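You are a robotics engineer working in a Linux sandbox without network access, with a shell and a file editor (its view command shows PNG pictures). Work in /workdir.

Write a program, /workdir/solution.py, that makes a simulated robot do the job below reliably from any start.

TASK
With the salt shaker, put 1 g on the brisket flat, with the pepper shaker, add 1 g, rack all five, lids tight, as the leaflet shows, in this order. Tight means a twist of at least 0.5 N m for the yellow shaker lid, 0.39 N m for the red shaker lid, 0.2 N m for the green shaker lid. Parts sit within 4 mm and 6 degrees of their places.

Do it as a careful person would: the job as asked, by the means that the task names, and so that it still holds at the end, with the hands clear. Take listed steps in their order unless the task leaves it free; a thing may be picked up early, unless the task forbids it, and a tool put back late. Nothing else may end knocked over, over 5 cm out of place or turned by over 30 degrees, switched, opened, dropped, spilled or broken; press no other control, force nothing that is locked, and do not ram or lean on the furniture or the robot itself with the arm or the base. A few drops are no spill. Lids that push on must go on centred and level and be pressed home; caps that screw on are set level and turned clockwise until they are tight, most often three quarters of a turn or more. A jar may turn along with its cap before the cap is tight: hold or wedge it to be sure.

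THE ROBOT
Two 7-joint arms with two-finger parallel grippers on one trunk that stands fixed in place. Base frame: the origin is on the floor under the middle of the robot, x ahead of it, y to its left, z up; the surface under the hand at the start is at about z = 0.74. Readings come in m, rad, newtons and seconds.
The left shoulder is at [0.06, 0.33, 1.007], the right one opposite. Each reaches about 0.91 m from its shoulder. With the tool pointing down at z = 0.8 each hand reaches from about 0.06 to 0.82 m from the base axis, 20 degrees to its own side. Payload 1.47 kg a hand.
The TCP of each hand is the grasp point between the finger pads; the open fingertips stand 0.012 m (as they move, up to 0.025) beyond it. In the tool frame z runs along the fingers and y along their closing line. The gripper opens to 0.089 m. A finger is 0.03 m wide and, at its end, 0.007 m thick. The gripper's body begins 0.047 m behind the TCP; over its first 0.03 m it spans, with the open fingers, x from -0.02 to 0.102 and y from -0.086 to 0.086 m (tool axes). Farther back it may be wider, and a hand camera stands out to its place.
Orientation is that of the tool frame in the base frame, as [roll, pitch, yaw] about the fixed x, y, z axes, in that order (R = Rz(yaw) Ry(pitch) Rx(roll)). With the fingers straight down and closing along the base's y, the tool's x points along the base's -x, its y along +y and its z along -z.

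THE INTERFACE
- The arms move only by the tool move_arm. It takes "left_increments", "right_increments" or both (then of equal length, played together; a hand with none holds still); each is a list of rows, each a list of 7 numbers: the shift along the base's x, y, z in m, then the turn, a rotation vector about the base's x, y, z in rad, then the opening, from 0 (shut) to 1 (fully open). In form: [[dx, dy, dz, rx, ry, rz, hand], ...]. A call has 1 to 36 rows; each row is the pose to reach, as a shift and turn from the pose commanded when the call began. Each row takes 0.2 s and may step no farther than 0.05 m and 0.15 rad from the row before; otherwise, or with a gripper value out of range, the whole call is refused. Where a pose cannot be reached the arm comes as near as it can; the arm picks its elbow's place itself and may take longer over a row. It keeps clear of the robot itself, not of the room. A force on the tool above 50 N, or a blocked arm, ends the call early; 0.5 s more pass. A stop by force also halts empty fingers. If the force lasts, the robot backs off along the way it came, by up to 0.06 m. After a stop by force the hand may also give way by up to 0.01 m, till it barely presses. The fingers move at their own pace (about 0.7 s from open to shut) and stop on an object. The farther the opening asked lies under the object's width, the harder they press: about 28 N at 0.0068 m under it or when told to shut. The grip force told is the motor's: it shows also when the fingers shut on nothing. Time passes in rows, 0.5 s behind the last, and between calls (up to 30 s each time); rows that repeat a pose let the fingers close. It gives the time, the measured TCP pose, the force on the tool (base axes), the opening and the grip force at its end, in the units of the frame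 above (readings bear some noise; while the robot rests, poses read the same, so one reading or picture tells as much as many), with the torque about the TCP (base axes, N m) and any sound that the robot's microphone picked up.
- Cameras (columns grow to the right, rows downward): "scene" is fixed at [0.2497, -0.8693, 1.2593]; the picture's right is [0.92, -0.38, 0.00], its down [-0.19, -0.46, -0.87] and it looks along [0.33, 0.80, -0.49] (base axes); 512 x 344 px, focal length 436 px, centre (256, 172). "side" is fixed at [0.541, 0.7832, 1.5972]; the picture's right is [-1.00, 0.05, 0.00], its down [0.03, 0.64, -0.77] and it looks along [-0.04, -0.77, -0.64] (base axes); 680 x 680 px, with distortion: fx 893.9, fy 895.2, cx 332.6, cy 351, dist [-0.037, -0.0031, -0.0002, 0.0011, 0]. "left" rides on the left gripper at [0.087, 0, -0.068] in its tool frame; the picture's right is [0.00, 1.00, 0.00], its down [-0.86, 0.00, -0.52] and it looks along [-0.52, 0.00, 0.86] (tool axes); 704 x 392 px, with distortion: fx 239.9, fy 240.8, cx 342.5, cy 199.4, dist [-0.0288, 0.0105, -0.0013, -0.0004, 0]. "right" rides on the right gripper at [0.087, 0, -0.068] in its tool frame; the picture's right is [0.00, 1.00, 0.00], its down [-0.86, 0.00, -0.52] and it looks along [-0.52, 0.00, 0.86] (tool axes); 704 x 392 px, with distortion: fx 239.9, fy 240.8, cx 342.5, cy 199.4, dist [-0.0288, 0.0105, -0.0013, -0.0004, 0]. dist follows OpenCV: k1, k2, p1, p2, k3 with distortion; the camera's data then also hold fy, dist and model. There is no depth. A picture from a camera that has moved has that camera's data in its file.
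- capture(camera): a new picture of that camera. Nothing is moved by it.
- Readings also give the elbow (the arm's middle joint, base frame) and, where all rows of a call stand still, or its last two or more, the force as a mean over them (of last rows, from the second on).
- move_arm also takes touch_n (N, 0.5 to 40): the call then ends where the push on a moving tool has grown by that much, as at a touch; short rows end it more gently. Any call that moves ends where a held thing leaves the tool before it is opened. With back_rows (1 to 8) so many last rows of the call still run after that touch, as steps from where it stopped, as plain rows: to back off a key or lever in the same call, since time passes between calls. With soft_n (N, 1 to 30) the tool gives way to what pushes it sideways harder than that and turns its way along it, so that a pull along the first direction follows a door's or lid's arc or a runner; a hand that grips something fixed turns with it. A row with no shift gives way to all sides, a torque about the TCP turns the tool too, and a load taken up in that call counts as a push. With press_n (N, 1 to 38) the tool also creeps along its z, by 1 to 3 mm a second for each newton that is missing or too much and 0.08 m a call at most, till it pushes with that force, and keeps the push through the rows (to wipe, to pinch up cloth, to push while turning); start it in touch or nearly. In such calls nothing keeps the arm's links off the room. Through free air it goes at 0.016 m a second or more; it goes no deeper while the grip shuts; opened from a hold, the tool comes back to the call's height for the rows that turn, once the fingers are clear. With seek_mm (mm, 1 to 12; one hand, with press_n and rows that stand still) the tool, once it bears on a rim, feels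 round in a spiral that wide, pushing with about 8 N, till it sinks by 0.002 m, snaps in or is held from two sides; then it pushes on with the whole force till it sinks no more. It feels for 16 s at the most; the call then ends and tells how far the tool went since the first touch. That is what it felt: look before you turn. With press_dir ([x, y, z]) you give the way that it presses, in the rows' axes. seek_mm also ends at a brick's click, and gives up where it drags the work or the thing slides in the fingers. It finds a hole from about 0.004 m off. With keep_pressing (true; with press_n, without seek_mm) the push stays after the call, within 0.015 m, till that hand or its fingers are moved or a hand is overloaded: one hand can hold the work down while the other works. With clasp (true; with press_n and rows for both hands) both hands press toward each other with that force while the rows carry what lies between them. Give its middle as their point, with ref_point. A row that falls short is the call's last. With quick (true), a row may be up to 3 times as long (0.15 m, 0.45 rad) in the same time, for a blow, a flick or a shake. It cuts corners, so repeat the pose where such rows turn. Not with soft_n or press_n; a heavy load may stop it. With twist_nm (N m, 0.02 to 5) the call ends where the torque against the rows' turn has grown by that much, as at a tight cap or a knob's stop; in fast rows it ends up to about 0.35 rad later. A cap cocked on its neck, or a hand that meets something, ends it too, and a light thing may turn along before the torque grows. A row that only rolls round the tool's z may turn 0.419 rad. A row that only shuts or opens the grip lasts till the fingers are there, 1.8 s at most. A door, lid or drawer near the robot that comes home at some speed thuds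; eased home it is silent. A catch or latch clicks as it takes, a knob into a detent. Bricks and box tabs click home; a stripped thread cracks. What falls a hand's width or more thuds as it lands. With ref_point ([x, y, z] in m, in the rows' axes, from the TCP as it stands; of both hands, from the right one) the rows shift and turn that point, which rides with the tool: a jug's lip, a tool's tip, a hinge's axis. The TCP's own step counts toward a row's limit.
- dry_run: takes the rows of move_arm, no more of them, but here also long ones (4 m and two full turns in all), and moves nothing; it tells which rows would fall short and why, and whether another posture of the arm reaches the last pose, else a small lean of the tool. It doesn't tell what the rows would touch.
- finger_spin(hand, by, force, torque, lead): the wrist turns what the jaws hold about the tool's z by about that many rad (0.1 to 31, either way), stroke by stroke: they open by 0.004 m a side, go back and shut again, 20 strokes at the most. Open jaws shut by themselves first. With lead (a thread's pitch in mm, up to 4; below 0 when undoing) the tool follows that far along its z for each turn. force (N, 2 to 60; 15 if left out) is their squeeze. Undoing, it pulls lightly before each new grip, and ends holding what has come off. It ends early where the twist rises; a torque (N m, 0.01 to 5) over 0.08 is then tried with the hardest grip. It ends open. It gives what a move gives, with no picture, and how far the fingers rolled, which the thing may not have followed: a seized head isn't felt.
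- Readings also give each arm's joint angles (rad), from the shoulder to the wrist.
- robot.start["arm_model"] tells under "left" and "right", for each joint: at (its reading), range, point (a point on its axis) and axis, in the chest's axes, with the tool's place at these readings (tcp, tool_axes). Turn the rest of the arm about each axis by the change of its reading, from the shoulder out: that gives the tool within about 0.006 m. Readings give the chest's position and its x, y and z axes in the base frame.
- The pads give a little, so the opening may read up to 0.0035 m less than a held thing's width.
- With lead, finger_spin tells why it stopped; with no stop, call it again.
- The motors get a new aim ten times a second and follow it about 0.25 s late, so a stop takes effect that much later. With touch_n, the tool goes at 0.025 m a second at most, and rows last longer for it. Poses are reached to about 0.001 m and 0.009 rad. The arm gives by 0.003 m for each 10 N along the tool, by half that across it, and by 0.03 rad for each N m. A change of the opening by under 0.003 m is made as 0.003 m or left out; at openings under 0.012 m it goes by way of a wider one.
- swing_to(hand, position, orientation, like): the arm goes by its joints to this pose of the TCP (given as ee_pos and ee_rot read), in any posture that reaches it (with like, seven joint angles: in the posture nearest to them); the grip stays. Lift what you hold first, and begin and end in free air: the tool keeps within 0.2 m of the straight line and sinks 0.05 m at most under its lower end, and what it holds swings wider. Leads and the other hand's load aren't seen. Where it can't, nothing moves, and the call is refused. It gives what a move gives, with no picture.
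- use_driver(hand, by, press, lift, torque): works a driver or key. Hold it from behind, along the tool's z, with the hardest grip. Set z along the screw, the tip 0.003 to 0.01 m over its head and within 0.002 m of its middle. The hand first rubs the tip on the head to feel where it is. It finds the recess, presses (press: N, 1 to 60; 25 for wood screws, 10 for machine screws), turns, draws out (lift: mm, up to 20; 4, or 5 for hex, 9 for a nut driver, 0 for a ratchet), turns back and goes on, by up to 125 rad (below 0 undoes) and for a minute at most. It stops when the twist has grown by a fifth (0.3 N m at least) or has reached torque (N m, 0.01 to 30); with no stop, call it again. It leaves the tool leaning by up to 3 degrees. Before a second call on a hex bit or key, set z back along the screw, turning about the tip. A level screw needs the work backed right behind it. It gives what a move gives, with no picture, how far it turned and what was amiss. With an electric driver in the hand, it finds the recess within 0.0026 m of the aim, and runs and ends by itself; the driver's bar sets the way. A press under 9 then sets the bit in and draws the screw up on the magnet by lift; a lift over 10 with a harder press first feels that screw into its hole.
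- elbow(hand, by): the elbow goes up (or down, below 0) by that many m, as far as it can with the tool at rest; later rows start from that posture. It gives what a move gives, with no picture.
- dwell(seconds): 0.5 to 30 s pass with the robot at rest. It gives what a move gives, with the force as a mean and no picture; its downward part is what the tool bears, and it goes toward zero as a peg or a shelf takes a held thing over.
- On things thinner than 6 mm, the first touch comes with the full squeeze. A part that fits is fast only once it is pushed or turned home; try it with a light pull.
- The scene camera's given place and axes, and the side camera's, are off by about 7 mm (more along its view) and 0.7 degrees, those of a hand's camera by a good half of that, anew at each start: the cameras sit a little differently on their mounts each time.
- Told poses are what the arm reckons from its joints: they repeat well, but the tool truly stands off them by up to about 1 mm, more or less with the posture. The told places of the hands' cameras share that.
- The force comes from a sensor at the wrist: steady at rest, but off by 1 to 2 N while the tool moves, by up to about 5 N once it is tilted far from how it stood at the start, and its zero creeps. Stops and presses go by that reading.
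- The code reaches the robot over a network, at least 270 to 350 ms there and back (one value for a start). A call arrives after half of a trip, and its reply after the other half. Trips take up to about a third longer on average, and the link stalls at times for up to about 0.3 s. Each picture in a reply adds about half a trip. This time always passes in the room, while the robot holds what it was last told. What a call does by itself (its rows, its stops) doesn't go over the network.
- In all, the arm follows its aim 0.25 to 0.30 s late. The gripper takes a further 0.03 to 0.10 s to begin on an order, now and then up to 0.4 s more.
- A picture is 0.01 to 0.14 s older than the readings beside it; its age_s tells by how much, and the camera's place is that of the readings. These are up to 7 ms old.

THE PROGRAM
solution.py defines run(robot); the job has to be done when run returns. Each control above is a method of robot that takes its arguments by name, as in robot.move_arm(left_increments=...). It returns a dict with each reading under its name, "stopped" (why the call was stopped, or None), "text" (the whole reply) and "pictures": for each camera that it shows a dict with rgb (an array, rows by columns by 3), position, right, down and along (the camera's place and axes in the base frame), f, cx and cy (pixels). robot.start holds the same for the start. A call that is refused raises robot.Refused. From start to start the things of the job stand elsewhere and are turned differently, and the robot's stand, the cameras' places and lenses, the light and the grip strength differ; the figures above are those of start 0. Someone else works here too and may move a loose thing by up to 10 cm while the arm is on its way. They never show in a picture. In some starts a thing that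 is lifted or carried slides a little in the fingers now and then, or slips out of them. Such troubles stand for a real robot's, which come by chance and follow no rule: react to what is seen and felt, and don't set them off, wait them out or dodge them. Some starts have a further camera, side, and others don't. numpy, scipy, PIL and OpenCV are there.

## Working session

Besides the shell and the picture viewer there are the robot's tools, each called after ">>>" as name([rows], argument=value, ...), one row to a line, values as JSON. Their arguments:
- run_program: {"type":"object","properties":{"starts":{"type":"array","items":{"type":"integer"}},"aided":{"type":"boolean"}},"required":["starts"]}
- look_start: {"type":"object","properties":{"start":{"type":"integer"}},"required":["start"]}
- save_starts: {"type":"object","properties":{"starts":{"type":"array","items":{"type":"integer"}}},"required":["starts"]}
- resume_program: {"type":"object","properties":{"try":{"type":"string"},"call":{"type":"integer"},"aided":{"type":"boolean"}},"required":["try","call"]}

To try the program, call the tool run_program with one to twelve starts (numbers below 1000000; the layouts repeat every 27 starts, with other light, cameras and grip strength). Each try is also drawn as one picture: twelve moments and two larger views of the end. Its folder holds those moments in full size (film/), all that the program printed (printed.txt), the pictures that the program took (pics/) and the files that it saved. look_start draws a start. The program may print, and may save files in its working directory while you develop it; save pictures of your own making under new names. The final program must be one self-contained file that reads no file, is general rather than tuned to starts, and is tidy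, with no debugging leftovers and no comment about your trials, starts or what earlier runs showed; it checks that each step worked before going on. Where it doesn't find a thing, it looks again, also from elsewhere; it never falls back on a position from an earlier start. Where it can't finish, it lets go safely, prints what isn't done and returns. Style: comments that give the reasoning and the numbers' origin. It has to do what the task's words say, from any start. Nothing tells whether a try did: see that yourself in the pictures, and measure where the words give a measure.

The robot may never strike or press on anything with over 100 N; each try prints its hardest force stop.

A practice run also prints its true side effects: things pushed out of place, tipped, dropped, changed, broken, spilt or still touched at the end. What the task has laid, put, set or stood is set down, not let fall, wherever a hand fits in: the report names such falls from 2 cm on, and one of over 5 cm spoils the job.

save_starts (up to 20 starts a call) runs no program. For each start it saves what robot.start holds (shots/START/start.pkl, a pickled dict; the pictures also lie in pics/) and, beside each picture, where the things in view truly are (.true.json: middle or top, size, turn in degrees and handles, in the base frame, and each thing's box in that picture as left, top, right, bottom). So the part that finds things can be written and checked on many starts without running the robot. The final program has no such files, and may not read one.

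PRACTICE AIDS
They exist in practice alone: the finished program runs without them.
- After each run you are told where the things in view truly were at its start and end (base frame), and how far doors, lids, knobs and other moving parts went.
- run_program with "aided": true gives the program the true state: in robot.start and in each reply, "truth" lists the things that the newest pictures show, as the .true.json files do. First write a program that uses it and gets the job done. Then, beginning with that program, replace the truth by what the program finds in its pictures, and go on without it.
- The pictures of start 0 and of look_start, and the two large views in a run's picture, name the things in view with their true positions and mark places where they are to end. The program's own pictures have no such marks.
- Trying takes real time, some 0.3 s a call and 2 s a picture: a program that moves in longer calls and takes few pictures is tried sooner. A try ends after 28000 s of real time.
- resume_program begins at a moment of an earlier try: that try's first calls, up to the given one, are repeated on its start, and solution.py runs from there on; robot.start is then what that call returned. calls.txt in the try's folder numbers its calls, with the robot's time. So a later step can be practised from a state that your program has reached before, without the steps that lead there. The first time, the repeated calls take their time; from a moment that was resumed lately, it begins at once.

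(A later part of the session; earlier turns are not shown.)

```bash
cd /workdir; cat src/p2_scene.py
```

```text
# ---------------------------------------------------------------- what stands where

COARSE = Grid(0.005)
LEVEL_STEP = 0.01
LEVELS = BENCH + LEVEL_STEP * np.arange(36)
# The task gives the hand cameras' seats as off by some 4 mm and 0.4 degrees.
MOUNT_SPREAD = np.tile([0.004] * 3 + [0.4 * DEG] * 3, 2)


def score_of(track):
    return sum(sighting.quality for sighting in track)


def middle_of(track):
    return np.average([s.top for s in track], axis=0, weights=[s.doubt ** -2 for s in track])


def tracks_in(seen):
    """Group sightings that agree within 18 mm (uncalibrated cameras), best first.

    False ones, such as the leaflet's drawings, fall elsewhere from each viewpoint and stay alone.
    """
    tracks = []
    while seen:
        tops = np.array([s.top for s in seen])
        close = length(tops[:, None] - tops) < 0.018
        members = close[np.argmax(close @ [s.quality for s in seen])]
        tracks.append(list({tuple(s.told_place): s for s, member in zip(seen, members) if member}.values()))
        seen = [s for s, member in zip(seen, members) if not member]
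    return sorted((track for track in tracks if len(track) > 1), key=score_of, reverse=True)


def caddy_fit(slots, known):
    """The caddy's (x, y, yaw) from things seen at its slots, leaving out those over 6 mm off; or None.

    Its known yaw counts for as much as two rings would, unless it has clearly been turned.
    """
    for count in range(len(slots), 1, -1):
        for chosen in combinations(slots, count):
            # A racked shaker has 2 mm of play, so a bare ring counts for more.
            weights = np.array([1.0 if thing.kind == "ring" else 0.1 for thing in chosen])
            model = np.array([complex(*RING_PLACES[thing.colour]) for thing in chosen])
            seen = np.array([complex(*thing.top[:2]) for thing in chosen])
            model_middle, seen_middle = (np.average(z, weights=weights) for z in (model, seen))
            pointer = np.sum(weights * (seen - seen_middle) * np.conj(model - model_middle))
            if known is not None and abs(wrap(np.angle(pointer) - known[2])) < 3 * DEG:
                pointer += 2 * 0.04 ** 2 * np.exp(1j * known[2])
            middle = seen_middle - pointer / abs(pointer) * model_middle
            if np.abs(middle + pointer / abs(pointer) * model - seen).max() < 0.006:
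                return np.array([middle.real, middle.imag, np.angle(pointer)])
    return None


class Scene:
    """What is known of the bench: the parts, the caddy, the brisket and the room that is left."""

    def __init__(self):
        self.things = {(kind, colour): Thing(kind, colour) for kind in SIZES for colour in COLOURS}
        self.caddy = self.meat = self.room = None
        self.mounts = {hand: np.zeros(6) for hand in HANDS}
        self.tracks, self.open_tracks = [], {}

    def host_of(self, thing):
        return self.things["ring" if thing.kind == "shaker" else "shaker", thing.colour]

    def parts(self):
        return [t for t in self.things.values() if t.kind != "ring" and t.top is not None]

    def exposed(self):
        """The things on the bench and in the caddy whose tops lie open."""
        covered = [self.host_of(thing) for thing in self.things.values() if thing.placed]
        return [thing for thing in self.things.values() if not thing.held and thing not in covered]

    def seat_of(self, thing):
        """Where a part's top is to end."""
        host = self.host_of(thing).top
        return at_height(host, CADDY_FLOOR + thing.height) if thing.kind == "shaker" else host + LID_CROWN * UP

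    @staticmethod
    def height_of(thing):
        return RING_TOP if thing.kind == "ring" else thing.top[2] if thing.placed else BENCH + thing.height

    def calibrate(self):
        """Find the cameras' seats for which the sightings of each thing agree best."""
        tracks = [track for track in self.tracks if len(track) > 1]
        if not tracks:
            return
        seen = [sighting for track in tracks for sighting in track]
        owner = np.repeat(np.arange(len(tracks)), [len(track) for track in tracks])
        weight = np.array([1 / sighting.doubt for sighting in seen])

        def misfit(x):
            xy = traced(seen, dict(zip(HANDS, x.reshape(2, 6))))[:, :2]
            middles = np.array([np.bincount(owner, c * weight ** 2) for c in xy.T]) / np.bincount(owner, weight ** 2)
            return np.r_[((xy - middles.T[owner]) * weight[:, None]).ravel(), x / MOUNT_SPREAD]

        best = least_squares(misfit, np.concatenate([self.mounts[hand] for hand in HANDS]), loss="soft_l1",
                             x_scale=MOUNT_SPREAD, max_nfev=10).x
        self.mounts = dict(zip(HANDS, best.reshape(2, 6)))
        for sighting, top in zip(seen, traced(seen, self.mounts)):
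            sighting.top = top

    def take_in(self, views, fallen=False):
        """Find everything afresh in pictures from all round; returns the names of what was not found.

        With `fallen`, shakers that do not show upright are looked for on their sides.
        """
        exposed = [thing for thing in self.exposed() if not thing.faint]
        found, sieves = {}, {}
        for thing in exposed:
            look = (thing.colour in TINS, thing.placed)
            if thing.kind != "shaker" or look not in sieves:
                tracks = tracks_in([s for view in views for s in search(view, thing, self.height_of(thing))])
                if thing.kind == "shaker":
                    sieves[look] = tracks
                elif tracks:
                    found[thing] = tracks[0]
        found.update(self._tell_apart([thing for thing in exposed if thing.kind == "shaker"], sieves, views))
        self.tracks += found.values()
        self.open_tracks = {}
        self.calibrate()
        for view in views:
            view.mount(self.mounts[view.hand])
        for thing, track in found.items():
            thing.top, thing.lying = middle_of(track), None
        lost = [thing for thing in exposed if thing not in found and thing.kind != "ring"]
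        missing = [thing.name for thing in lost if not (fallen and self._find_fallen(views, thing, lost))]
        if not self._place_caddy(list(found)):
            missing.append("caddy")
        lid = self.things["lid", "black"]
        if lid.faint and not any(self._shows_lid(view, lid) for view in views):
            missing.append(lid.name)
        if not self.find_meat(views) and self.meat is None:
            missing.append("brisket")
        if not missing:
            self._map_room(views)
        return missing

    def _find_fallen(self, views, thing, lost):
        if thing.kind != "shaker" or thing.placed or self.room is None:
            return False
        allowed = (self.room[..., 2] > 0.01) & (self.beside_caddy(COARSE.at(BENCH)) > 0.01)
        fit = find_lying(views, thing, [part for part in self.parts() if part not in lost], allowed)
        if fit:
            thing.top, thing.lying = fit
        return bool(fit)

    @staticmethod
    def _tell_apart(shakers, sieves, views):
        """Share the sieves out among the shakers by their size and the colours of the labels below."""
        bodies = {}
        for track, (tin, placed) in sorted(((track, look) for look in sieves for track in sieves[look]),
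                                           key=lambda pair: -score_of(pair[0])):
            body = Thing("shaker", TINS[0] if tin else JARS[0], middle_of(track), placed=placed)
            if all(length((body.top - other.top) * LEVEL) > 0.04 for other in bodies):
                bodies[body] = track
        worth = np.zeros((len(shakers), len(bodies)))
        for column, (body, track) in enumerate(bodies.items()):
            nearer = [[other for other in bodies if len(bodies[other]) > 2
                       and length(other.top - view.place) < length(body.top - view.place)] for view in views]
            votes = sum(label_votes(view, body, view.clear_above(BENCH, others)) for view, others in zip(views, nearer))
            for row, shaker in enumerate(shakers):
                if (shaker.radius, shaker.placed) == (body.radius, body.placed):
                    worth[row, column] = min(score_of(track), 5) / 5 + 2 * votes[COLOURS.index(shaker.colour)] / (
                        votes.sum() + 0.2)
        tracks = list(bodies.values())
        return {shakers[row]: tracks[column] for row, column in zip(*linear_sum_assignment(worth, maximize=True))
                if worth[row, column] > 0.6}

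    def _place_caddy(self, seen):
        """Fit the caddy to what was seen of it; what it holds unseen goes along."""
        caddy = caddy_fit([thing for thing in seen if thing.kind == "ring" or thing.placed], self.caddy)
        if caddy is None:
            return False
        self.caddy = caddy
        for thing in self.things.values():
            slot = ring_top(caddy, thing.colour)
            if thing.kind == "ring" and (thing not in seen or length(thing.top - slot) > 0.006):
                thing.top = slot
            elif thing.placed and thing not in seen and length((thing.top - slot) * LEVEL) > 0.006:
                thing.top = at_height(slot, thing.top[2])
        return True

    def find_meat(self, views):
        """Take the brisket's place from the view that looks most steeply down on all of it."""
        seen = [(view, meat_sighting(view, view.clear_above(MEAT_TOP, self.parts()))) for view in views]
        seen = [(length((meat - view.place) * LEVEL), meat) for view, meat in seen if meat is not None]
        if seen:
            self.meat = min(seen, key=lambda pair: pair[0])[1]
        return bool(seen)

    def watch(self, view):
        """Bring what one more picture shows up to date; returns the things seen in it."""
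        seen = {}
        # Coloured things first: they tell where the caddy has taken the look-alike sieves.
        for sieves in (False, True):
            for thing in self.exposed():
                sighting = self._follow(view, thing) if (thing.kind == "shaker") == sieves else None
                if sighting:
                    if thing not in self.open_tracks or length(sighting.top - thing.top) > 0.003:
                        self.open_tracks[thing] = []
                        self.tracks.append(self.open_tracks[thing])
                    self.open_tracks[thing].append(sighting)
                    seen[thing], thing.top = sighting, sighting.top
            self._place_caddy(list(seen))
        self.calibrate()
        view.mount(self.mounts[view.hand])
        for thing, sighting in seen.items():
            thing.top = traced([sighting], self.mounts)[0]
            if thing.kind == "lid" and thing.placed:
                self.host_of(thing).top = at_height(thing.top, self.host_of(thing).top[2])
        self._place_caddy(list(seen))
        lid = self.things["lid", "black"]
        return list(seen) + [lid] * (lid.faint and not lid.held and self._shows_lid(view, lid))

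    def _shows_lid(self, view, lid):
        """Does a plain face show in the lid's place, where else its shaker's sieve would?"""
        towards = view.place - lid.top
        return bool(length(towards * LEVEL) < towards[2]
                    and face_fits(view, lid, lid.top, view.clear_above(lid.top[2], self.parts())))

    def _follow(self, view, thing):
        """See a thing where it was; if that place is in plain view and empty, look round it."""
        towards = view.place - thing.top
        if length(towards * LEVEL) > 1.7 * towards[2] or thing.lying is not None or thing.faint and thing.kind == "lid":
            return None
        mask = view.clear_above(thing.top[2], self.parts())
        visible = np.mean(view.sample(mask, view.pixels(thing.top + thing.radius * spokes(24))))
        sighting = sighting_at(view, thing, thing.top, mask, expected=True) if visible > 0.55 else None
        if sighting or visible < 0.8 or thing.faint:
            return sighting
        # A loose thing may be moved by 0.1 m.  Racked sieves look alike, so they only sway.
        reach = 0.02 if thing.kind == "shaker" and thing.placed else 0.13
        others = [t for t in self.parts() if t is not thing and t.kind == thing.kind and not t.held]
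        found = [s for s in search(view, thing, thing.top[2]) if length(s.top - thing.top) < reach
                 and all(length((s.top - other.top) * LEVEL) > 0.035 for other in others)]
        return max(found, key=lambda s: s.quality, default=None)

    def beside_caddy(self, points):
        local = (points * LEVEL - at_height(self.caddy, 0)) @ turn(self.caddy[2] * UP)
        return solid_gap(*np.moveaxis(np.abs(local[..., :2]) - CADDY_HALF, -1, 0))

    def _map_room(self, views):
        """Map all else that stands about: space is free where some camera saw bare bench through it."""
        carved = 19  # levels, up to 0.18 m over the bench; the cameras pass too near the higher ones
        floor = COARSE.at(BENCH)
        free = np.zeros(floor.shape[:2] + (len(LEVELS),), bool)
        shown = np.zeros(floor.shape[:2], bool)
        for view in views:
            wood = bare_bench(view)
            shown |= view.sample(cv2.erode(view.clear_above(BENCH, self.parts()), None, iterations=4),
                                 view.pixels(floor)) > 0
            for k in range(carved):
                free[..., k] |= view.sample(wood, view.pixels(COARSE.at(LEVELS[k]))) > 0
        # Between the robot and x = 0.38 there is only the bench's front edge.
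        explained = (floor[..., 0] < 0.38) | (self.beside_caddy(floor) < 0.012)
        for thing in self.parts():
            explained |= thing.gap(COARSE.at(thing.top[2])) < 0.010
        footprint = ndimage.binary_opening(shown & ~free[..., 0] & ~explained, np.ones((3, 3)))
        solid = footprint[..., None] & ~free
        solid[..., carved:] = ndimage.binary_opening(solid[..., carved - 1], np.ones((8, 8)))[..., None]
        # No bench shows through the air over the pan, which reaches 0.18 m from the brisket's middle.
        pan = length((floor - self.meat) * LEVEL) < 0.19
        solid[pan] &= LEVELS <= MEAT_TOP + 0.001
        # Nor through that over the wide leaflets at the back, which lean away by 1 for each 1.6 up.
        leaflet = ndimage.binary_opening(footprint, np.ones((8, 30)))
        leaflet = ndimage.binary_dilation(leaflet, iterations=3) & footprint & ~pan
        front = np.where(leaflet, floor[..., 0], np.inf).min(0)
        leaflet &= front > 0.7
        solid[leaflet] &= LEVELS < (BENCH + 0.025 + 1.7 * (floor[..., 0] - front))[leaflet, None]
        self.room = ndimage.distance_transform_edt(~solid, sampling=(COARSE.step, COARSE.step, LEVEL_STEP))
        # The erosion has widened every thing by some 4 mm.
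        self.room = np.float32(np.where(solid, -0.004, self.room + 0.002))

    def clearance(self, points, ignore=()):
        """Least distance from these points to anything that stands on the bench."""
        level = np.clip(np.rint((points[:, 2] - BENCH) / LEVEL_STEP).astype(int), 0, len(LEVELS) - 1)
        low = points[points[:, 2] <= max(BENCH + 0.15, points[:, 2].min())]  # no part is taller than 0.12 m
        middle, spread = (low.max(0) + low.min(0)) / 2, np.ptp(low, axis=0) / 2
        gaps = [self.room[(*COARSE.cells(points), level)].min(),
                solid_gap(self.beside_caddy(low), low[:, 2] - RING_TOP).min()]
        for thing in self.parts():
            if not thing.held and thing not in ignore and np.all(np.abs(thing.top - middle)[:2] < spread[:2] + 0.13):
                gaps.append(thing.gap(low).min())
        return min(gaps)
```

```bash
cd /workdir; cat src/p3_arm.py src/p4_plan.py
```

```text
# ---------------------------------------------------------------- the arms

ROW_STEP, ROW_TWIST = 0.04, 0.14  # a little under the limits of a row


class Chain:
    """An arm's joints, to tell beforehand which poses it reaches with room to spare."""

    def __init__(self, model, chest):
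        self.rest = np.array(model["at"])
        self.points, self.axes = np.array(model["point"]) + chest, unit(np.array(model["axis"]))
        self.tcp = np.array(model["tcp"]) + chest
        self.tool = Rotation.from_matrix(np.array(model["tool_axes"]).T).as_matrix()
        self.low, self.high = np.array(model["range"]).T + [[0.2], [-0.2]]
        # The elbow is straight at 0.4 rad; near there the arm may flip over and jam.
        self.low[3] = 0.78

    def forward(self, joints):
        """TCPs, tool axes and Jacobians for rows of joint angles; a radian weighs as much as 0.3 m."""
        spin, shift = np.tile(np.eye(3), (len(joints), 1, 1)), np.zeros((len(joints), 3))
        points, axes = [], []
        for point, axis, angles in zip(self.points, self.axes, (joints - self.rest).T):
            points.append(spin @ point + shift)
            axes.append(spin @ axis)
            spin = spin @ turn(angles[:, None] * axis)
            shift = points[-1] - spin @ point
        tcp = spin @ self.tcp + shift
        jacobian = np.concatenate([np.cross(axes, tcp - np.array(points)), 0.3 * np.array(axes)], -1)
        return tcp, spin @ self.tool, jacobian.transpose(1, 2, 0)

    def solve(self, poses):
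        """Joint angles for each pose, elbow up, and whether they reach it."""
        positions, frames = (np.array(part) for part in zip(*poses))
        outward = unit((positions - 0.25 * frames[:, :, 2] - self.points[0]) * LEVEL)
        joints = np.tile([0.0, 0.2, 0.0, 1.6, 0.0, 1.2, 0.0], (len(poses), 1))
        joints[:, 0] = azimuth_of(outward) * np.sign(self.axes[0, 2])
        forearm = np.sign(self.axes[4] @ (self.points[5] - self.points[3]))
        joints[:, 4] = 1.6 * forearm * np.cross(outward, frames[:, :, 2])[:, 2]
        joints[:, 5] -= 1.4 * np.arcsin(np.clip(np.sum(frames[:, :, 2] * outward, 1), -1, 1))
        _, now, jacobian = self.forward(joints)
        joints[:, 6] = np.arctan2(np.sum(np.cross(now[:, :, 0], frames[:, :, 0]) * jacobian[:, 3:, 6] / 0.3, 1),
                                  np.sum(now[:, :, 0] * frames[:, :, 0], 1))
        for count in range(30):
            tcp, now, jacobian = self.forward(joints)
            error = np.c_[positions - tcp, 0.15 * np.cross(now, frames, axis=1).sum(-1)]
            # The spare joint's worth goes to keeping the elbow over the line from shoulder to wrist.
            tidy = -0.3 * (count < 20) * joints * (np.arange(7) == 2)
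            wanted = error / np.maximum(length(error) / 0.12, 1)[:, None] - np.einsum("nij,nj->ni", jacobian, tidy)
            pull = np.linalg.solve(jacobian @ jacobian.transpose(0, 2, 1) + 3e-4 * np.eye(6), wanted[..., None])
            joints = np.clip(joints + tidy + np.einsum("nij,ni->nj", jacobian, pull[..., 0]), self.low, self.high)
        # With the wrist nearly straight, joints 5 and 7 whirl round and run into their ends.
        return joints, (length(error) < 0.0015) & (joints[:, 5] > 0.3)

    def follows(self, poses):
        """Are all these neighbouring poses reached, with no joint having to go the long way round?"""
        joints, reached = self.solve(poses)
        return reached.all() and np.all(np.abs(np.diff(joints, axis=0)) < 1.5)


class Arm:
    """One arm: its moves, its readings and what it holds."""

    def __init__(self, robot, hand):
        self.robot, self.hand, self.reply = robot, hand, robot.start
        self.chain = Chain(robot.start["arm_model"][hand], np.array(robot.start["chest position"]))
        self.shoulder = self.chain.points[0]
        side = np.sign(self.shoulder[1])
        self.rest_pose = self.shoulder * LEVEL + (0.30, 0.22 * side, 1.06), tool_axes(0.5 * side, 0.0)
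        self.resting = False
        self.aim, self.opening = self.pose, FULL_OPEN
        self.load = self.grasp = self.lean = None  # the thing held, its top in the tool frame, the tool's lean to it
        self.way_out = []
        self.gains = self.zero = None

    def reading(self, name):
        return np.array(self.reply[f"{self.hand}_{name}"], float)

    @property
    def pose(self):
        return self.reading("ee_pos"), Rotation.from_euler("xyz", self.reading("ee_rot")).as_matrix()

    @property
    def width(self):
        return float(self.reading("gripper_width"))

    def view(self, mount, reply=None):
        picture = (reply or self.robot.capture(camera=self.hand))["pictures"][self.hand]
        view = View(picture, self.hand, self.pose, self.width, mount, self.gains)
        self.gains = view.gains if self.gains is None else 0.8 * self.gains + 0.2 * view.gains
        return view

    def _increments(self, rows):
        increments, last = [], np.zeros(3)
        for (position, axes), opening in rows:
            # Past half a turn the rotation vector has to grow on, not to jump to the other side.
            rotvec = rotvec_of(axes @ self.aim[1].T)
            last = min(rotvec, rotvec - 2 * np.pi * unit(rotvec), key=lambda v: length(v - last))
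            increments.append(np.r_[position - self.aim[0], last, opening / FULL_OPEN].tolist())
        return {f"{self.hand}_increments": increments}

    def _check_load(self):
        if self.load:
            self.load.top = posed(self.grasp, self.pose)
            if self.width < 2 * self.load.radius - 0.010:
                raise Trouble(f"the {self.forget_load().name} slipped out of the fingers")

    def forget_load(self):
        thing, self.load = self.load, None
        thing.held = False
        if not thing.placed:
            thing.top = at_height(thing.top, BENCH + thing.height)
        return thing

    def play(self, rows, **options):
        """Run rows of (pose, opening).  Tells whether a touch ended them; any other stop is Trouble."""
        while rows:
            # A call takes 36 rows, and its turns have to stay under half a turn.
            turns = np.array([length(rotvec_of(pose[1] @ self.aim[1].T)) for pose, _ in rows[:36]])
            count = np.argmax(np.append(turns, np.pi) > 2.9)
            batch, rows = rows[:count], rows[count:]
            self.reply = self.robot.move_arm(**self._increments(batch), **options)
            self.aim, self.opening = batch[-1]
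            short = "out of reach" in self.reply["text"]
            if short or self.reply["stopped"]:
                self.aim = self.pose
            self._check_load()
            if short or self.reply["stopped"] and "touch_n" not in options:
                raise Trouble(f"the {self.hand} arm stopped: {self.reply['stopped'] or 'out of reach'}")
            if self.reply["stopped"]:
                return True
        return False

    def move(self, path, opening=None, step=ROW_STEP, twist=ROW_TWIST, pressing=False, **options):
        """Go through poses in straight lines, resting a row after each leg so that no corner is cut.

        In free air the way is reckoned from the measured pose, which makes up for the servos'
        offset.  While pressing it is reckoned from the last aim, which keeps the push.
        """
        if not pressing:
            self.aim = self.pose
        poses = []
        for start, end in zip([self.aim] + path, path):
            leg = between(start, end, step, twist)
            poses += leg + [end] * (len(leg) > 1 or end is path[-1])
        return self.play([(pose, self.opening if opening is None else opening) for pose in poses], **options)

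    def can_follow(self, path):
        """Ask the robot whether it would get along these poses from the posture it is in."""
        self.aim = self.pose
        rows = [(pose, self.opening) for pose in along([self.aim] + path, 0.2, 0.7)]
        return "would fall short" not in self.robot.dry_run(**self._increments(rows))["text"]

    def grip(self, opening):
        self.play([(self.aim, opening)])

    def swing(self, pose):
        joints, _ = self.chain.solve([pose])
        self.reply = self.robot.swing_to(hand=self.hand, position=pose[0].tolist(), like=joints[0].tolist(),
                                         orientation=Rotation.from_matrix(pose[1]).as_euler("xyz").tolist())
        self.aim = self.pose
        if self.reply["stopped"]:
            raise Trouble(f"the {self.hand} arm stopped: {self.reply['stopped']}")

    def _felt(self, count):
        """Force and moment in the tool's axes, as a mean of so many readings at rest."""
        felt = []
        for k in range(count):
            if k:
                self.reply = self.robot.dwell(seconds=0.5)
            felt.append(np.array([self.reading("ft_force"), self.reading("moment")]) @ self.pose[1])
        return np.mean(felt, axis=0)

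    def tare(self, count=1):
        self.zero = self._felt(count)

    def wrench(self, point, count=1):
        """The force on the tool and its moment about a point, as grown since the tare."""
        force, moment = (self._felt(count) - self.zero) @ self.pose[1].T
        return force, moment + np.cross(self.pose[0] - point, force)


# ---------------------------------------------------------------- choosing how to hold and carry

HOVER = 0.965  # TCP height for travel: the fingertips pass over the skewers
CARRY = CADDY_FLOOR + 0.12  # a carried thing's foot passes 16 mm over the racked lids
ASIDE = 0.07  # from this far back the camera sees past what the hand holds
PINCH = 0.016  # a thing's axis passes the pads this far behind their tips
PLAY = 0.012  # the fingers open this much wider than the thing
AZIMUTH_STEP = 15 * DEG
LEANS = np.array([0, 15, 25, 35, 45, 52]) * DEG
SCREW_LEANS = LEANS[:4]
SIDE_LEANS = np.array([65, 55]) * DEG
# Holds on a lying shaker that keep the camera off the bench both before and after it is stood
# up: the camera's side (degrees from the sieve), the lean, the pads' distance from the sieve.
LYING_HOLDS = [(0, -25, 0.045), (0, -25, 0.033), (0, -15, 0.04), (180, 45, 0.045), (180, 45, 0.033), (180, 35, 0.033)]

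# A jar tilted by 14 degrees bears on both sides of its ring (4 mm of play, 22 mm deep).
WEDGE_TILT = 13 * DEG
WEDGE_TWIST = 57 * DEG
# The fingers must close along the tilt, or the lid works out of them; they start ahead of it.
WEDGE_LEAD = 18 * DEG

SHAKING_TILT = 145 * DEG
SHAKING_HEIGHT = MEAT_TOP + 0.14
SHAKING_STROKE = 0.05


@dataclass(eq=False)
class Hold:
    """A way to hold an upright thing at some place, and to come and go."""
    arm: Arm
    thing: Thing
    lean: float
    azimuth: float
    grasp: np.ndarray
    retreat: float
    inserting: bool
    cost: float

    def pose(self, top, rise=0.0, back=0.0):
        axes = tool_axes(self.azimuth, self.lean)
        return top - axes @ self.grasp + rise * UP - back * heading(self.azimuth), axes

    def route(self, top):
        """Poses from the thing's place up to the travelling height."""
        seat = self.pose(top)
        over = CARRY - (top[2] - self.thing.height)
        hover = self.pose(top, max(over, HOVER - seat[0][2]), self.retreat)
        if self.inserting:
            return [seat, self.pose(top, over), self.pose(top, over, self.retreat), hover]
        tips = posed(hand_points(2 * self.thing.radius), seat)[:, 2].min()
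        highest = top[2] + self.thing.radius * (self.thing.lying is not None)
        return [seat, self.pose(top, min(highest - tips, 0.045) + 0.014), hover]


def grasp_of(thing, lean, depth=0.018):
    """Where a thing's top is to sit in the tool frame; the pads pinch a shaker `depth` under it."""
    if thing.kind == "lid":
        # The pads' lowest corner stays 2.5 mm over the bench, or reaches 3 mm under a lid on its jar.
        depth = thing.height - PINCH * np.cos(lean) - PAD_HALF * np.sin(lean) + (0.003 if thing.placed else -0.0025)
    return (fingertip(2 * thing.radius) - PINCH) * UP + depth * up_in_tool(lean)


def load_points(thing, grasp, lean):
    return cylinder_points(grasp, thing.radius, thing.height, up_in_tool(lean))


def tightness(gap):
    """Cost of passing something closely: nothing from 20 mm on, and forbidden under 2 mm."""
    return np.inf if gap < 0.002 else 5 * max(0.0, 1 - gap / 0.02) ** 2


def wedged(pose, top, way, tilt, twist):
    """The pose that holds a racked jar's lid once the jar is tilted that way and the lid twisted."""
    foot = at_height(top, CADDY_FLOOR)
    pose = spun(spun(pose, foot, -twist * UP), foot + 0.02 * way, tilt * np.cross(UP, way))
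    return shifted(pose, -0.003 * way * tilt / WEDGE_TILT)  # the foot slides back to the ring's wall


def tipping(meat, lean, azimuth, sense):
    """Poses that roll a tin from upright to mouth down, with its stream aimed at the meat all along."""
    poses = []
    for share in np.linspace(0, 1, 31):
        axes = tool_axes(azimuth, lean + share * (SHAKING_TILT - 2 * lean)) @ turn(sense * share * np.pi * UP)
        height = HOVER + min(1.0, 1.5 * share) * (SHAKING_HEIGHT - HOVER)
        # The grains land 0.095 m along the tin's axis from the fingers.
        poses.append((at_height(meat - 0.095 * axes @ up_in_tool(lean), height), axes))
    return poses


class Planner:
    """Chooses hands, leans and paths that the arms reach and that pass clear of everything."""

    def __init__(self, scene, arms):
        self.scene, self.arms = scene, arms

    def gap(self, poses, points, ignore=()):
        return self.scene.clearance(np.concatenate([posed(points, pose) for pose in poses]), ignore)

    def holds(self, arm, thing, top, leans, inserting=False, depth=0.018, every=False):
        """The cheaper ways (or every way) for an arm to hold a thing with its top here."""
        radial = azimuth_of(top - arm.shoulder)
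        holds = [Hold(arm, thing, lean, radial + k * AZIMUTH_STEP,
                      arm.grasp if arm.load is thing else grasp_of(thing, lean, depth), retreat, inserting,
                      0.12 * abs(k) + 3 * retreat)
                 for lean in leans for k in range(-8, 9) for retreat in ((ASIDE,) if inserting else (0.0, ASIDE))]
        routes = [hold.route(top) for hold in holds]
        joints, reached = arm.chain.solve([pose for route in routes for pose in route])
        reached = reached.reshape(len(holds), -1).all(1)
        elbows = joints[:, 3].reshape(len(holds), -1)
        ignore = (thing, self.scene.host_of(thing)) if inserting or thing.placed else (thing,)
        kept, best = [], dict.fromkeys(leans, np.inf)
        for k in sorted(np.flatnonzero(reached), key=lambda k: holds[k].cost):
            hold, route = holds[k], routes[k]
            # The wrist is 0.25 m behind the TCP and has to keep away from the trunk.
            if not every and hold.cost > best[hold.lean] + 0.5 or posed(-0.25 * UP, route[-1])[0] < 0.2:
                continue
            upper = route[1:2] + along(route[1:], 0.025, ROW_TWIST)
            hand = hand_points(2 * thing.radius + PLAY)
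            gap = min(self.gap(between(route[1], route[0], 0.025, ROW_TWIST) + upper, hand, ignore),
                      self.gap(upper, load_points(thing, hold.grasp, hold.lean), ignore))
            hold.cost += tightness(gap) + 2 * max(0.0, 1.0 - elbows[k].min()) + 3 * max(0.0, elbows[k].max() - 2.6)
            if np.isfinite(hold.cost):
                kept.append(hold)
                best[hold.lean] = min(best[hold.lean], hold.cost)
        return sorted(kept, key=lambda hold: hold.cost)

    def carry(self, arm, load, start, end, ignore=()):
        """A path for a loaded hand: straight if that is clear, else higher or nearer the robot."""
        points = np.concatenate([hand_points(0.05), load])
        for shift in ((0, 0, 0), (0, 0, 0.06), (-0.08, 0, 0.06), (-0.16, 0, 0.0), (-0.16, 0, 0.06)):
            path = [shifted(start, shift), shifted(end, shift), end] if any(shift) else [end]
            poses = along([start] + path, 0.02, ROW_TWIST)
            needed = min(0.012, self.gap([start, end], points, ignore) - 0.002)
            if self.gap(poses, points, ignore) > needed and arm.chain.follows(poses[::2]):
                return path
        return None

    def transfer(self, thing, goal, inserting, busy):
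        """The best hold to take a thing by so that the same hand can put it at the goal; or None."""
        pairs = []
        for arm in self.arms:
            picks = self.holds(arm, thing, thing.top, LEANS)
            leans = sorted({pick.lean for pick in picks})
            places = self.holds(arm, thing, goal, leans, inserting) if leans else []
            # Upright holds are the surest, and a change of hands takes time.
            pairs += [(pick.cost + place.cost + 3 * pick.lean ** 2 + 0.5 * pick.lean + 0.4 * (arm is not busy)
                       + 0.2 * abs(pick.azimuth - place.azimuth), pick, place)
                      for pick, place in product(picks, places)
                      if pick.lean == place.lean and abs(pick.azimuth - place.azimuth) < 2.4]
        for _, pick, place in sorted(pairs, key=lambda pair: pair[0])[:12]:
            if self.carry(pick.arm, load_points(thing, pick.grasp, pick.lean), pick.route(thing.top)[-1],
                          place.route(goal)[-1], (thing,)):
                return pick
        return None

    def placing(self, arm, goal, inserting):
        """The best hold for the arm's load at the goal and the path to its hovering pose; or None."""
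        now = azimuth_of(np.cross(UP, arm.pose[1][:, 1]))
        holds = self.holds(arm, arm.load, goal, [arm.lean], inserting)
        for hold in sorted(holds, key=lambda hold: hold.cost + 0.2 * abs(wrap(hold.azimuth - now)))[:8]:
            route = hold.route(goal)
            path = self.carry(arm, load_points(arm.load, arm.grasp, arm.lean), arm.pose, route[-1])
            if path and arm.can_follow(path + route[::-1]):
                return hold, path
        return None

    def room_at(self, thing, spot):
        """The gap that would be left round a thing standing here."""
        return self.scene.clearance(at_height(spot, BENCH + 0.005)[None], (thing,)) - thing.radius

    def free_spots(self, thing, near):
        """Places for a thing's top where it would stand apart from all else, the near and roomy first."""
        spots = [np.array([x, y, BENCH + thing.height])
                 for x, y in product(np.arange(0.42, 0.70, 0.025), np.arange(-0.3, 0.31, 0.025))]
        rooms = [self.room_at(thing, spot) for spot in spots]
        costs = [length((spot - near) * LEVEL) + 8 * max(0.0, 0.04 - room) for spot, room in zip(spots, rooms)]
        return [spots[k] for k in np.argsort(costs) if rooms[k] > 0.015]

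    def side_hold(self, tin, top):
        """The best hold on the side of a tin standing here from which it can be tipped; or None."""
        arm = min(self.arms, key=lambda arm: length(arm.shoulder - self.scene.meat))
        holds = [hold for hold in self.holds(arm, tin, top, SIDE_LEANS, depth=0.045, every=True) if hold.cost < 3.2]
        holds.sort(key=lambda hold: hold.cost + 6 * (SIDE_LEANS[0] - hold.lean))
        return next((hold for hold in holds[:6]
                     if any(self.seasonings(arm, tin, hold.grasp, hold.lean, hold.route(top)[-1]))), None)

    def lying_hold(self, shaker):
        """The best hold across a lying shaker from which the hand can stand it up; or None.

        The wrist has to be over the sieve's end, so that it ends up above the bench.
        """
        holds = []
        for arm, (side, lean, depth) in product(self.arms, LYING_HOLDS):
            azimuth, lean = shaker.lying + side * DEG, lean * DEG
            # With the axis 11 mm behind the tips, the pads' corners stay 4 mm over the bench.
            grasp = (fingertip(2 * shaker.radius) - 0.011) * UP + depth * shaker.axis @ tool_axes(azimuth, lean)
            hold = Hold(arm, shaker, lean, azimuth, grasp, 0.0, False, 0.0)
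            route = hold.route(shaker.top)
            hold.cost = tightness(self.gap(route[:1] + along(route, 0.02, ROW_TWIST),
                                           hand_points(2 * shaker.radius + 1.5 * PLAY), (shaker,)))
            if np.isfinite(hold.cost) and arm.chain.follows(route) and posed(-0.25 * UP, route[-1])[0] > 0.2:
                holds.append(hold)
        return min(holds, key=lambda hold: hold.cost, default=None)

    def seasonings(self, arm, tin, grasp, lean, start):
        """Ways to season from this pose: the path over the meat, and the poses that tip the tin there."""
        load = load_points(tin, grasp, lean)
        # Held across the arm's line, the wrist stays bent and has its half turn to give.
        side = np.sign(np.cross(start[0] - arm.shoulder, start[1][:, 2])[2])
        for across in (60, 45, 75, 90):
            azimuth = azimuth_of(self.scene.meat - arm.shoulder) + side * across * DEG
            poses = tipping(self.scene.meat, lean, azimuth, side)
            if (self.gap(poses[::2], np.concatenate([hand_points(0.05), load]), (tin,)) > 0.015
                    and arm.chain.follows(poses[::3])):
                path = self.carry(arm, load, start, poses[0], (tin,))
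                if path:
                    yield path, poses

    def screwing(self, lid):
        """How to screw a racked jar's lid down; or None.

        Gives the hold to wedge the jar by, the azimuths between which strokes can run, and
        the way to tilt the jar.
        """
        options = []
        for arm in self.arms:
            holds = self.holds(arm, lid, lid.top, SCREW_LEANS, every=True)
            for lean in SCREW_LEANS:
                fan = {round((hold.azimuth - holds[0].azimuth) / AZIMUTH_STEP): hold
                       for hold in holds[::-1] if hold.lean == lean}
                for (k, hold), side in product(fan.items(), (1, -1)):
                    low = high = k
                    while high - low < 10 and (low - 1 in fan or high + 1 in fan):
                        low, high = (low - 1, high) if low - 1 in fan and (k - low < 5 or high + 1 not in fan) else (
                            low, high + 1)
                    way = heading(hold.azimuth + side * np.pi / 2 - WEDGE_LEAD)
                    # The wedging push meets the bench 0.08 m from the jar; the caddy must not tip.
                    support = sum(self.scene.beside_caddy(lid.top + way * np.arange(0.005, 0.09, 0.01)[:, None]) < 0)
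                    if high - low >= 2 and support >= 5:
                        cost = 0.5 * hold.cost + 2.5 * lean + 0.4 * (9 - support) + 8 / (high - low)
                        options.append((cost, hold, (fan[high].azimuth, fan[low].azimuth), way))
        best, least = None, np.inf
        for cost, hold, span, way in sorted(options, key=lambda option: option[0]):
            if cost >= least:
                break
            poses = [wedged(hold.pose(lid.top), lid.top, way, tilt, twist)
                     for tilt in (0.0, 1.15 * WEDGE_TILT) for twist in np.linspace(0, WEDGE_TWIST, 4)]
            points = np.concatenate([hand_points(2 * lid.radius), load_points(lid, hold.grasp, hold.lean)])
            cost += tightness(self.gap(poses, points, (lid, self.scene.host_of(lid))))
            if cost < least and hold.arm.chain.solve(poses)[1].all():
                best, least = (hold, span, way), cost
        return best

    def can_swing(self, arm, pose):
        """Does the hand pass well clear of everything if the joints go straight to this pose?"""
        joints = np.linspace(arm.reading("joint angles"), arm.chain.solve([pose])[0][0], 16)
        poses = list(zip(*arm.chain.forward(joints)[:2]))
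        return self.scene.room is None or self.gap(poses, hand_points(FULL_OPEN)) > 0.025

    @staticmethod
    def viewpoint(arm, point, azimuths, distance, lean):
        """The first pose within reach that looks at a point along one of these azimuths; or None."""
        poses = [(at_height(point - distance * heading(azimuth), 1.0), tool_axes(azimuth, lean))
                 for azimuth in azimuths]
        return next((pose for pose, reached in zip(poses, arm.chain.solve(poses)[1]) if reached), None)
```

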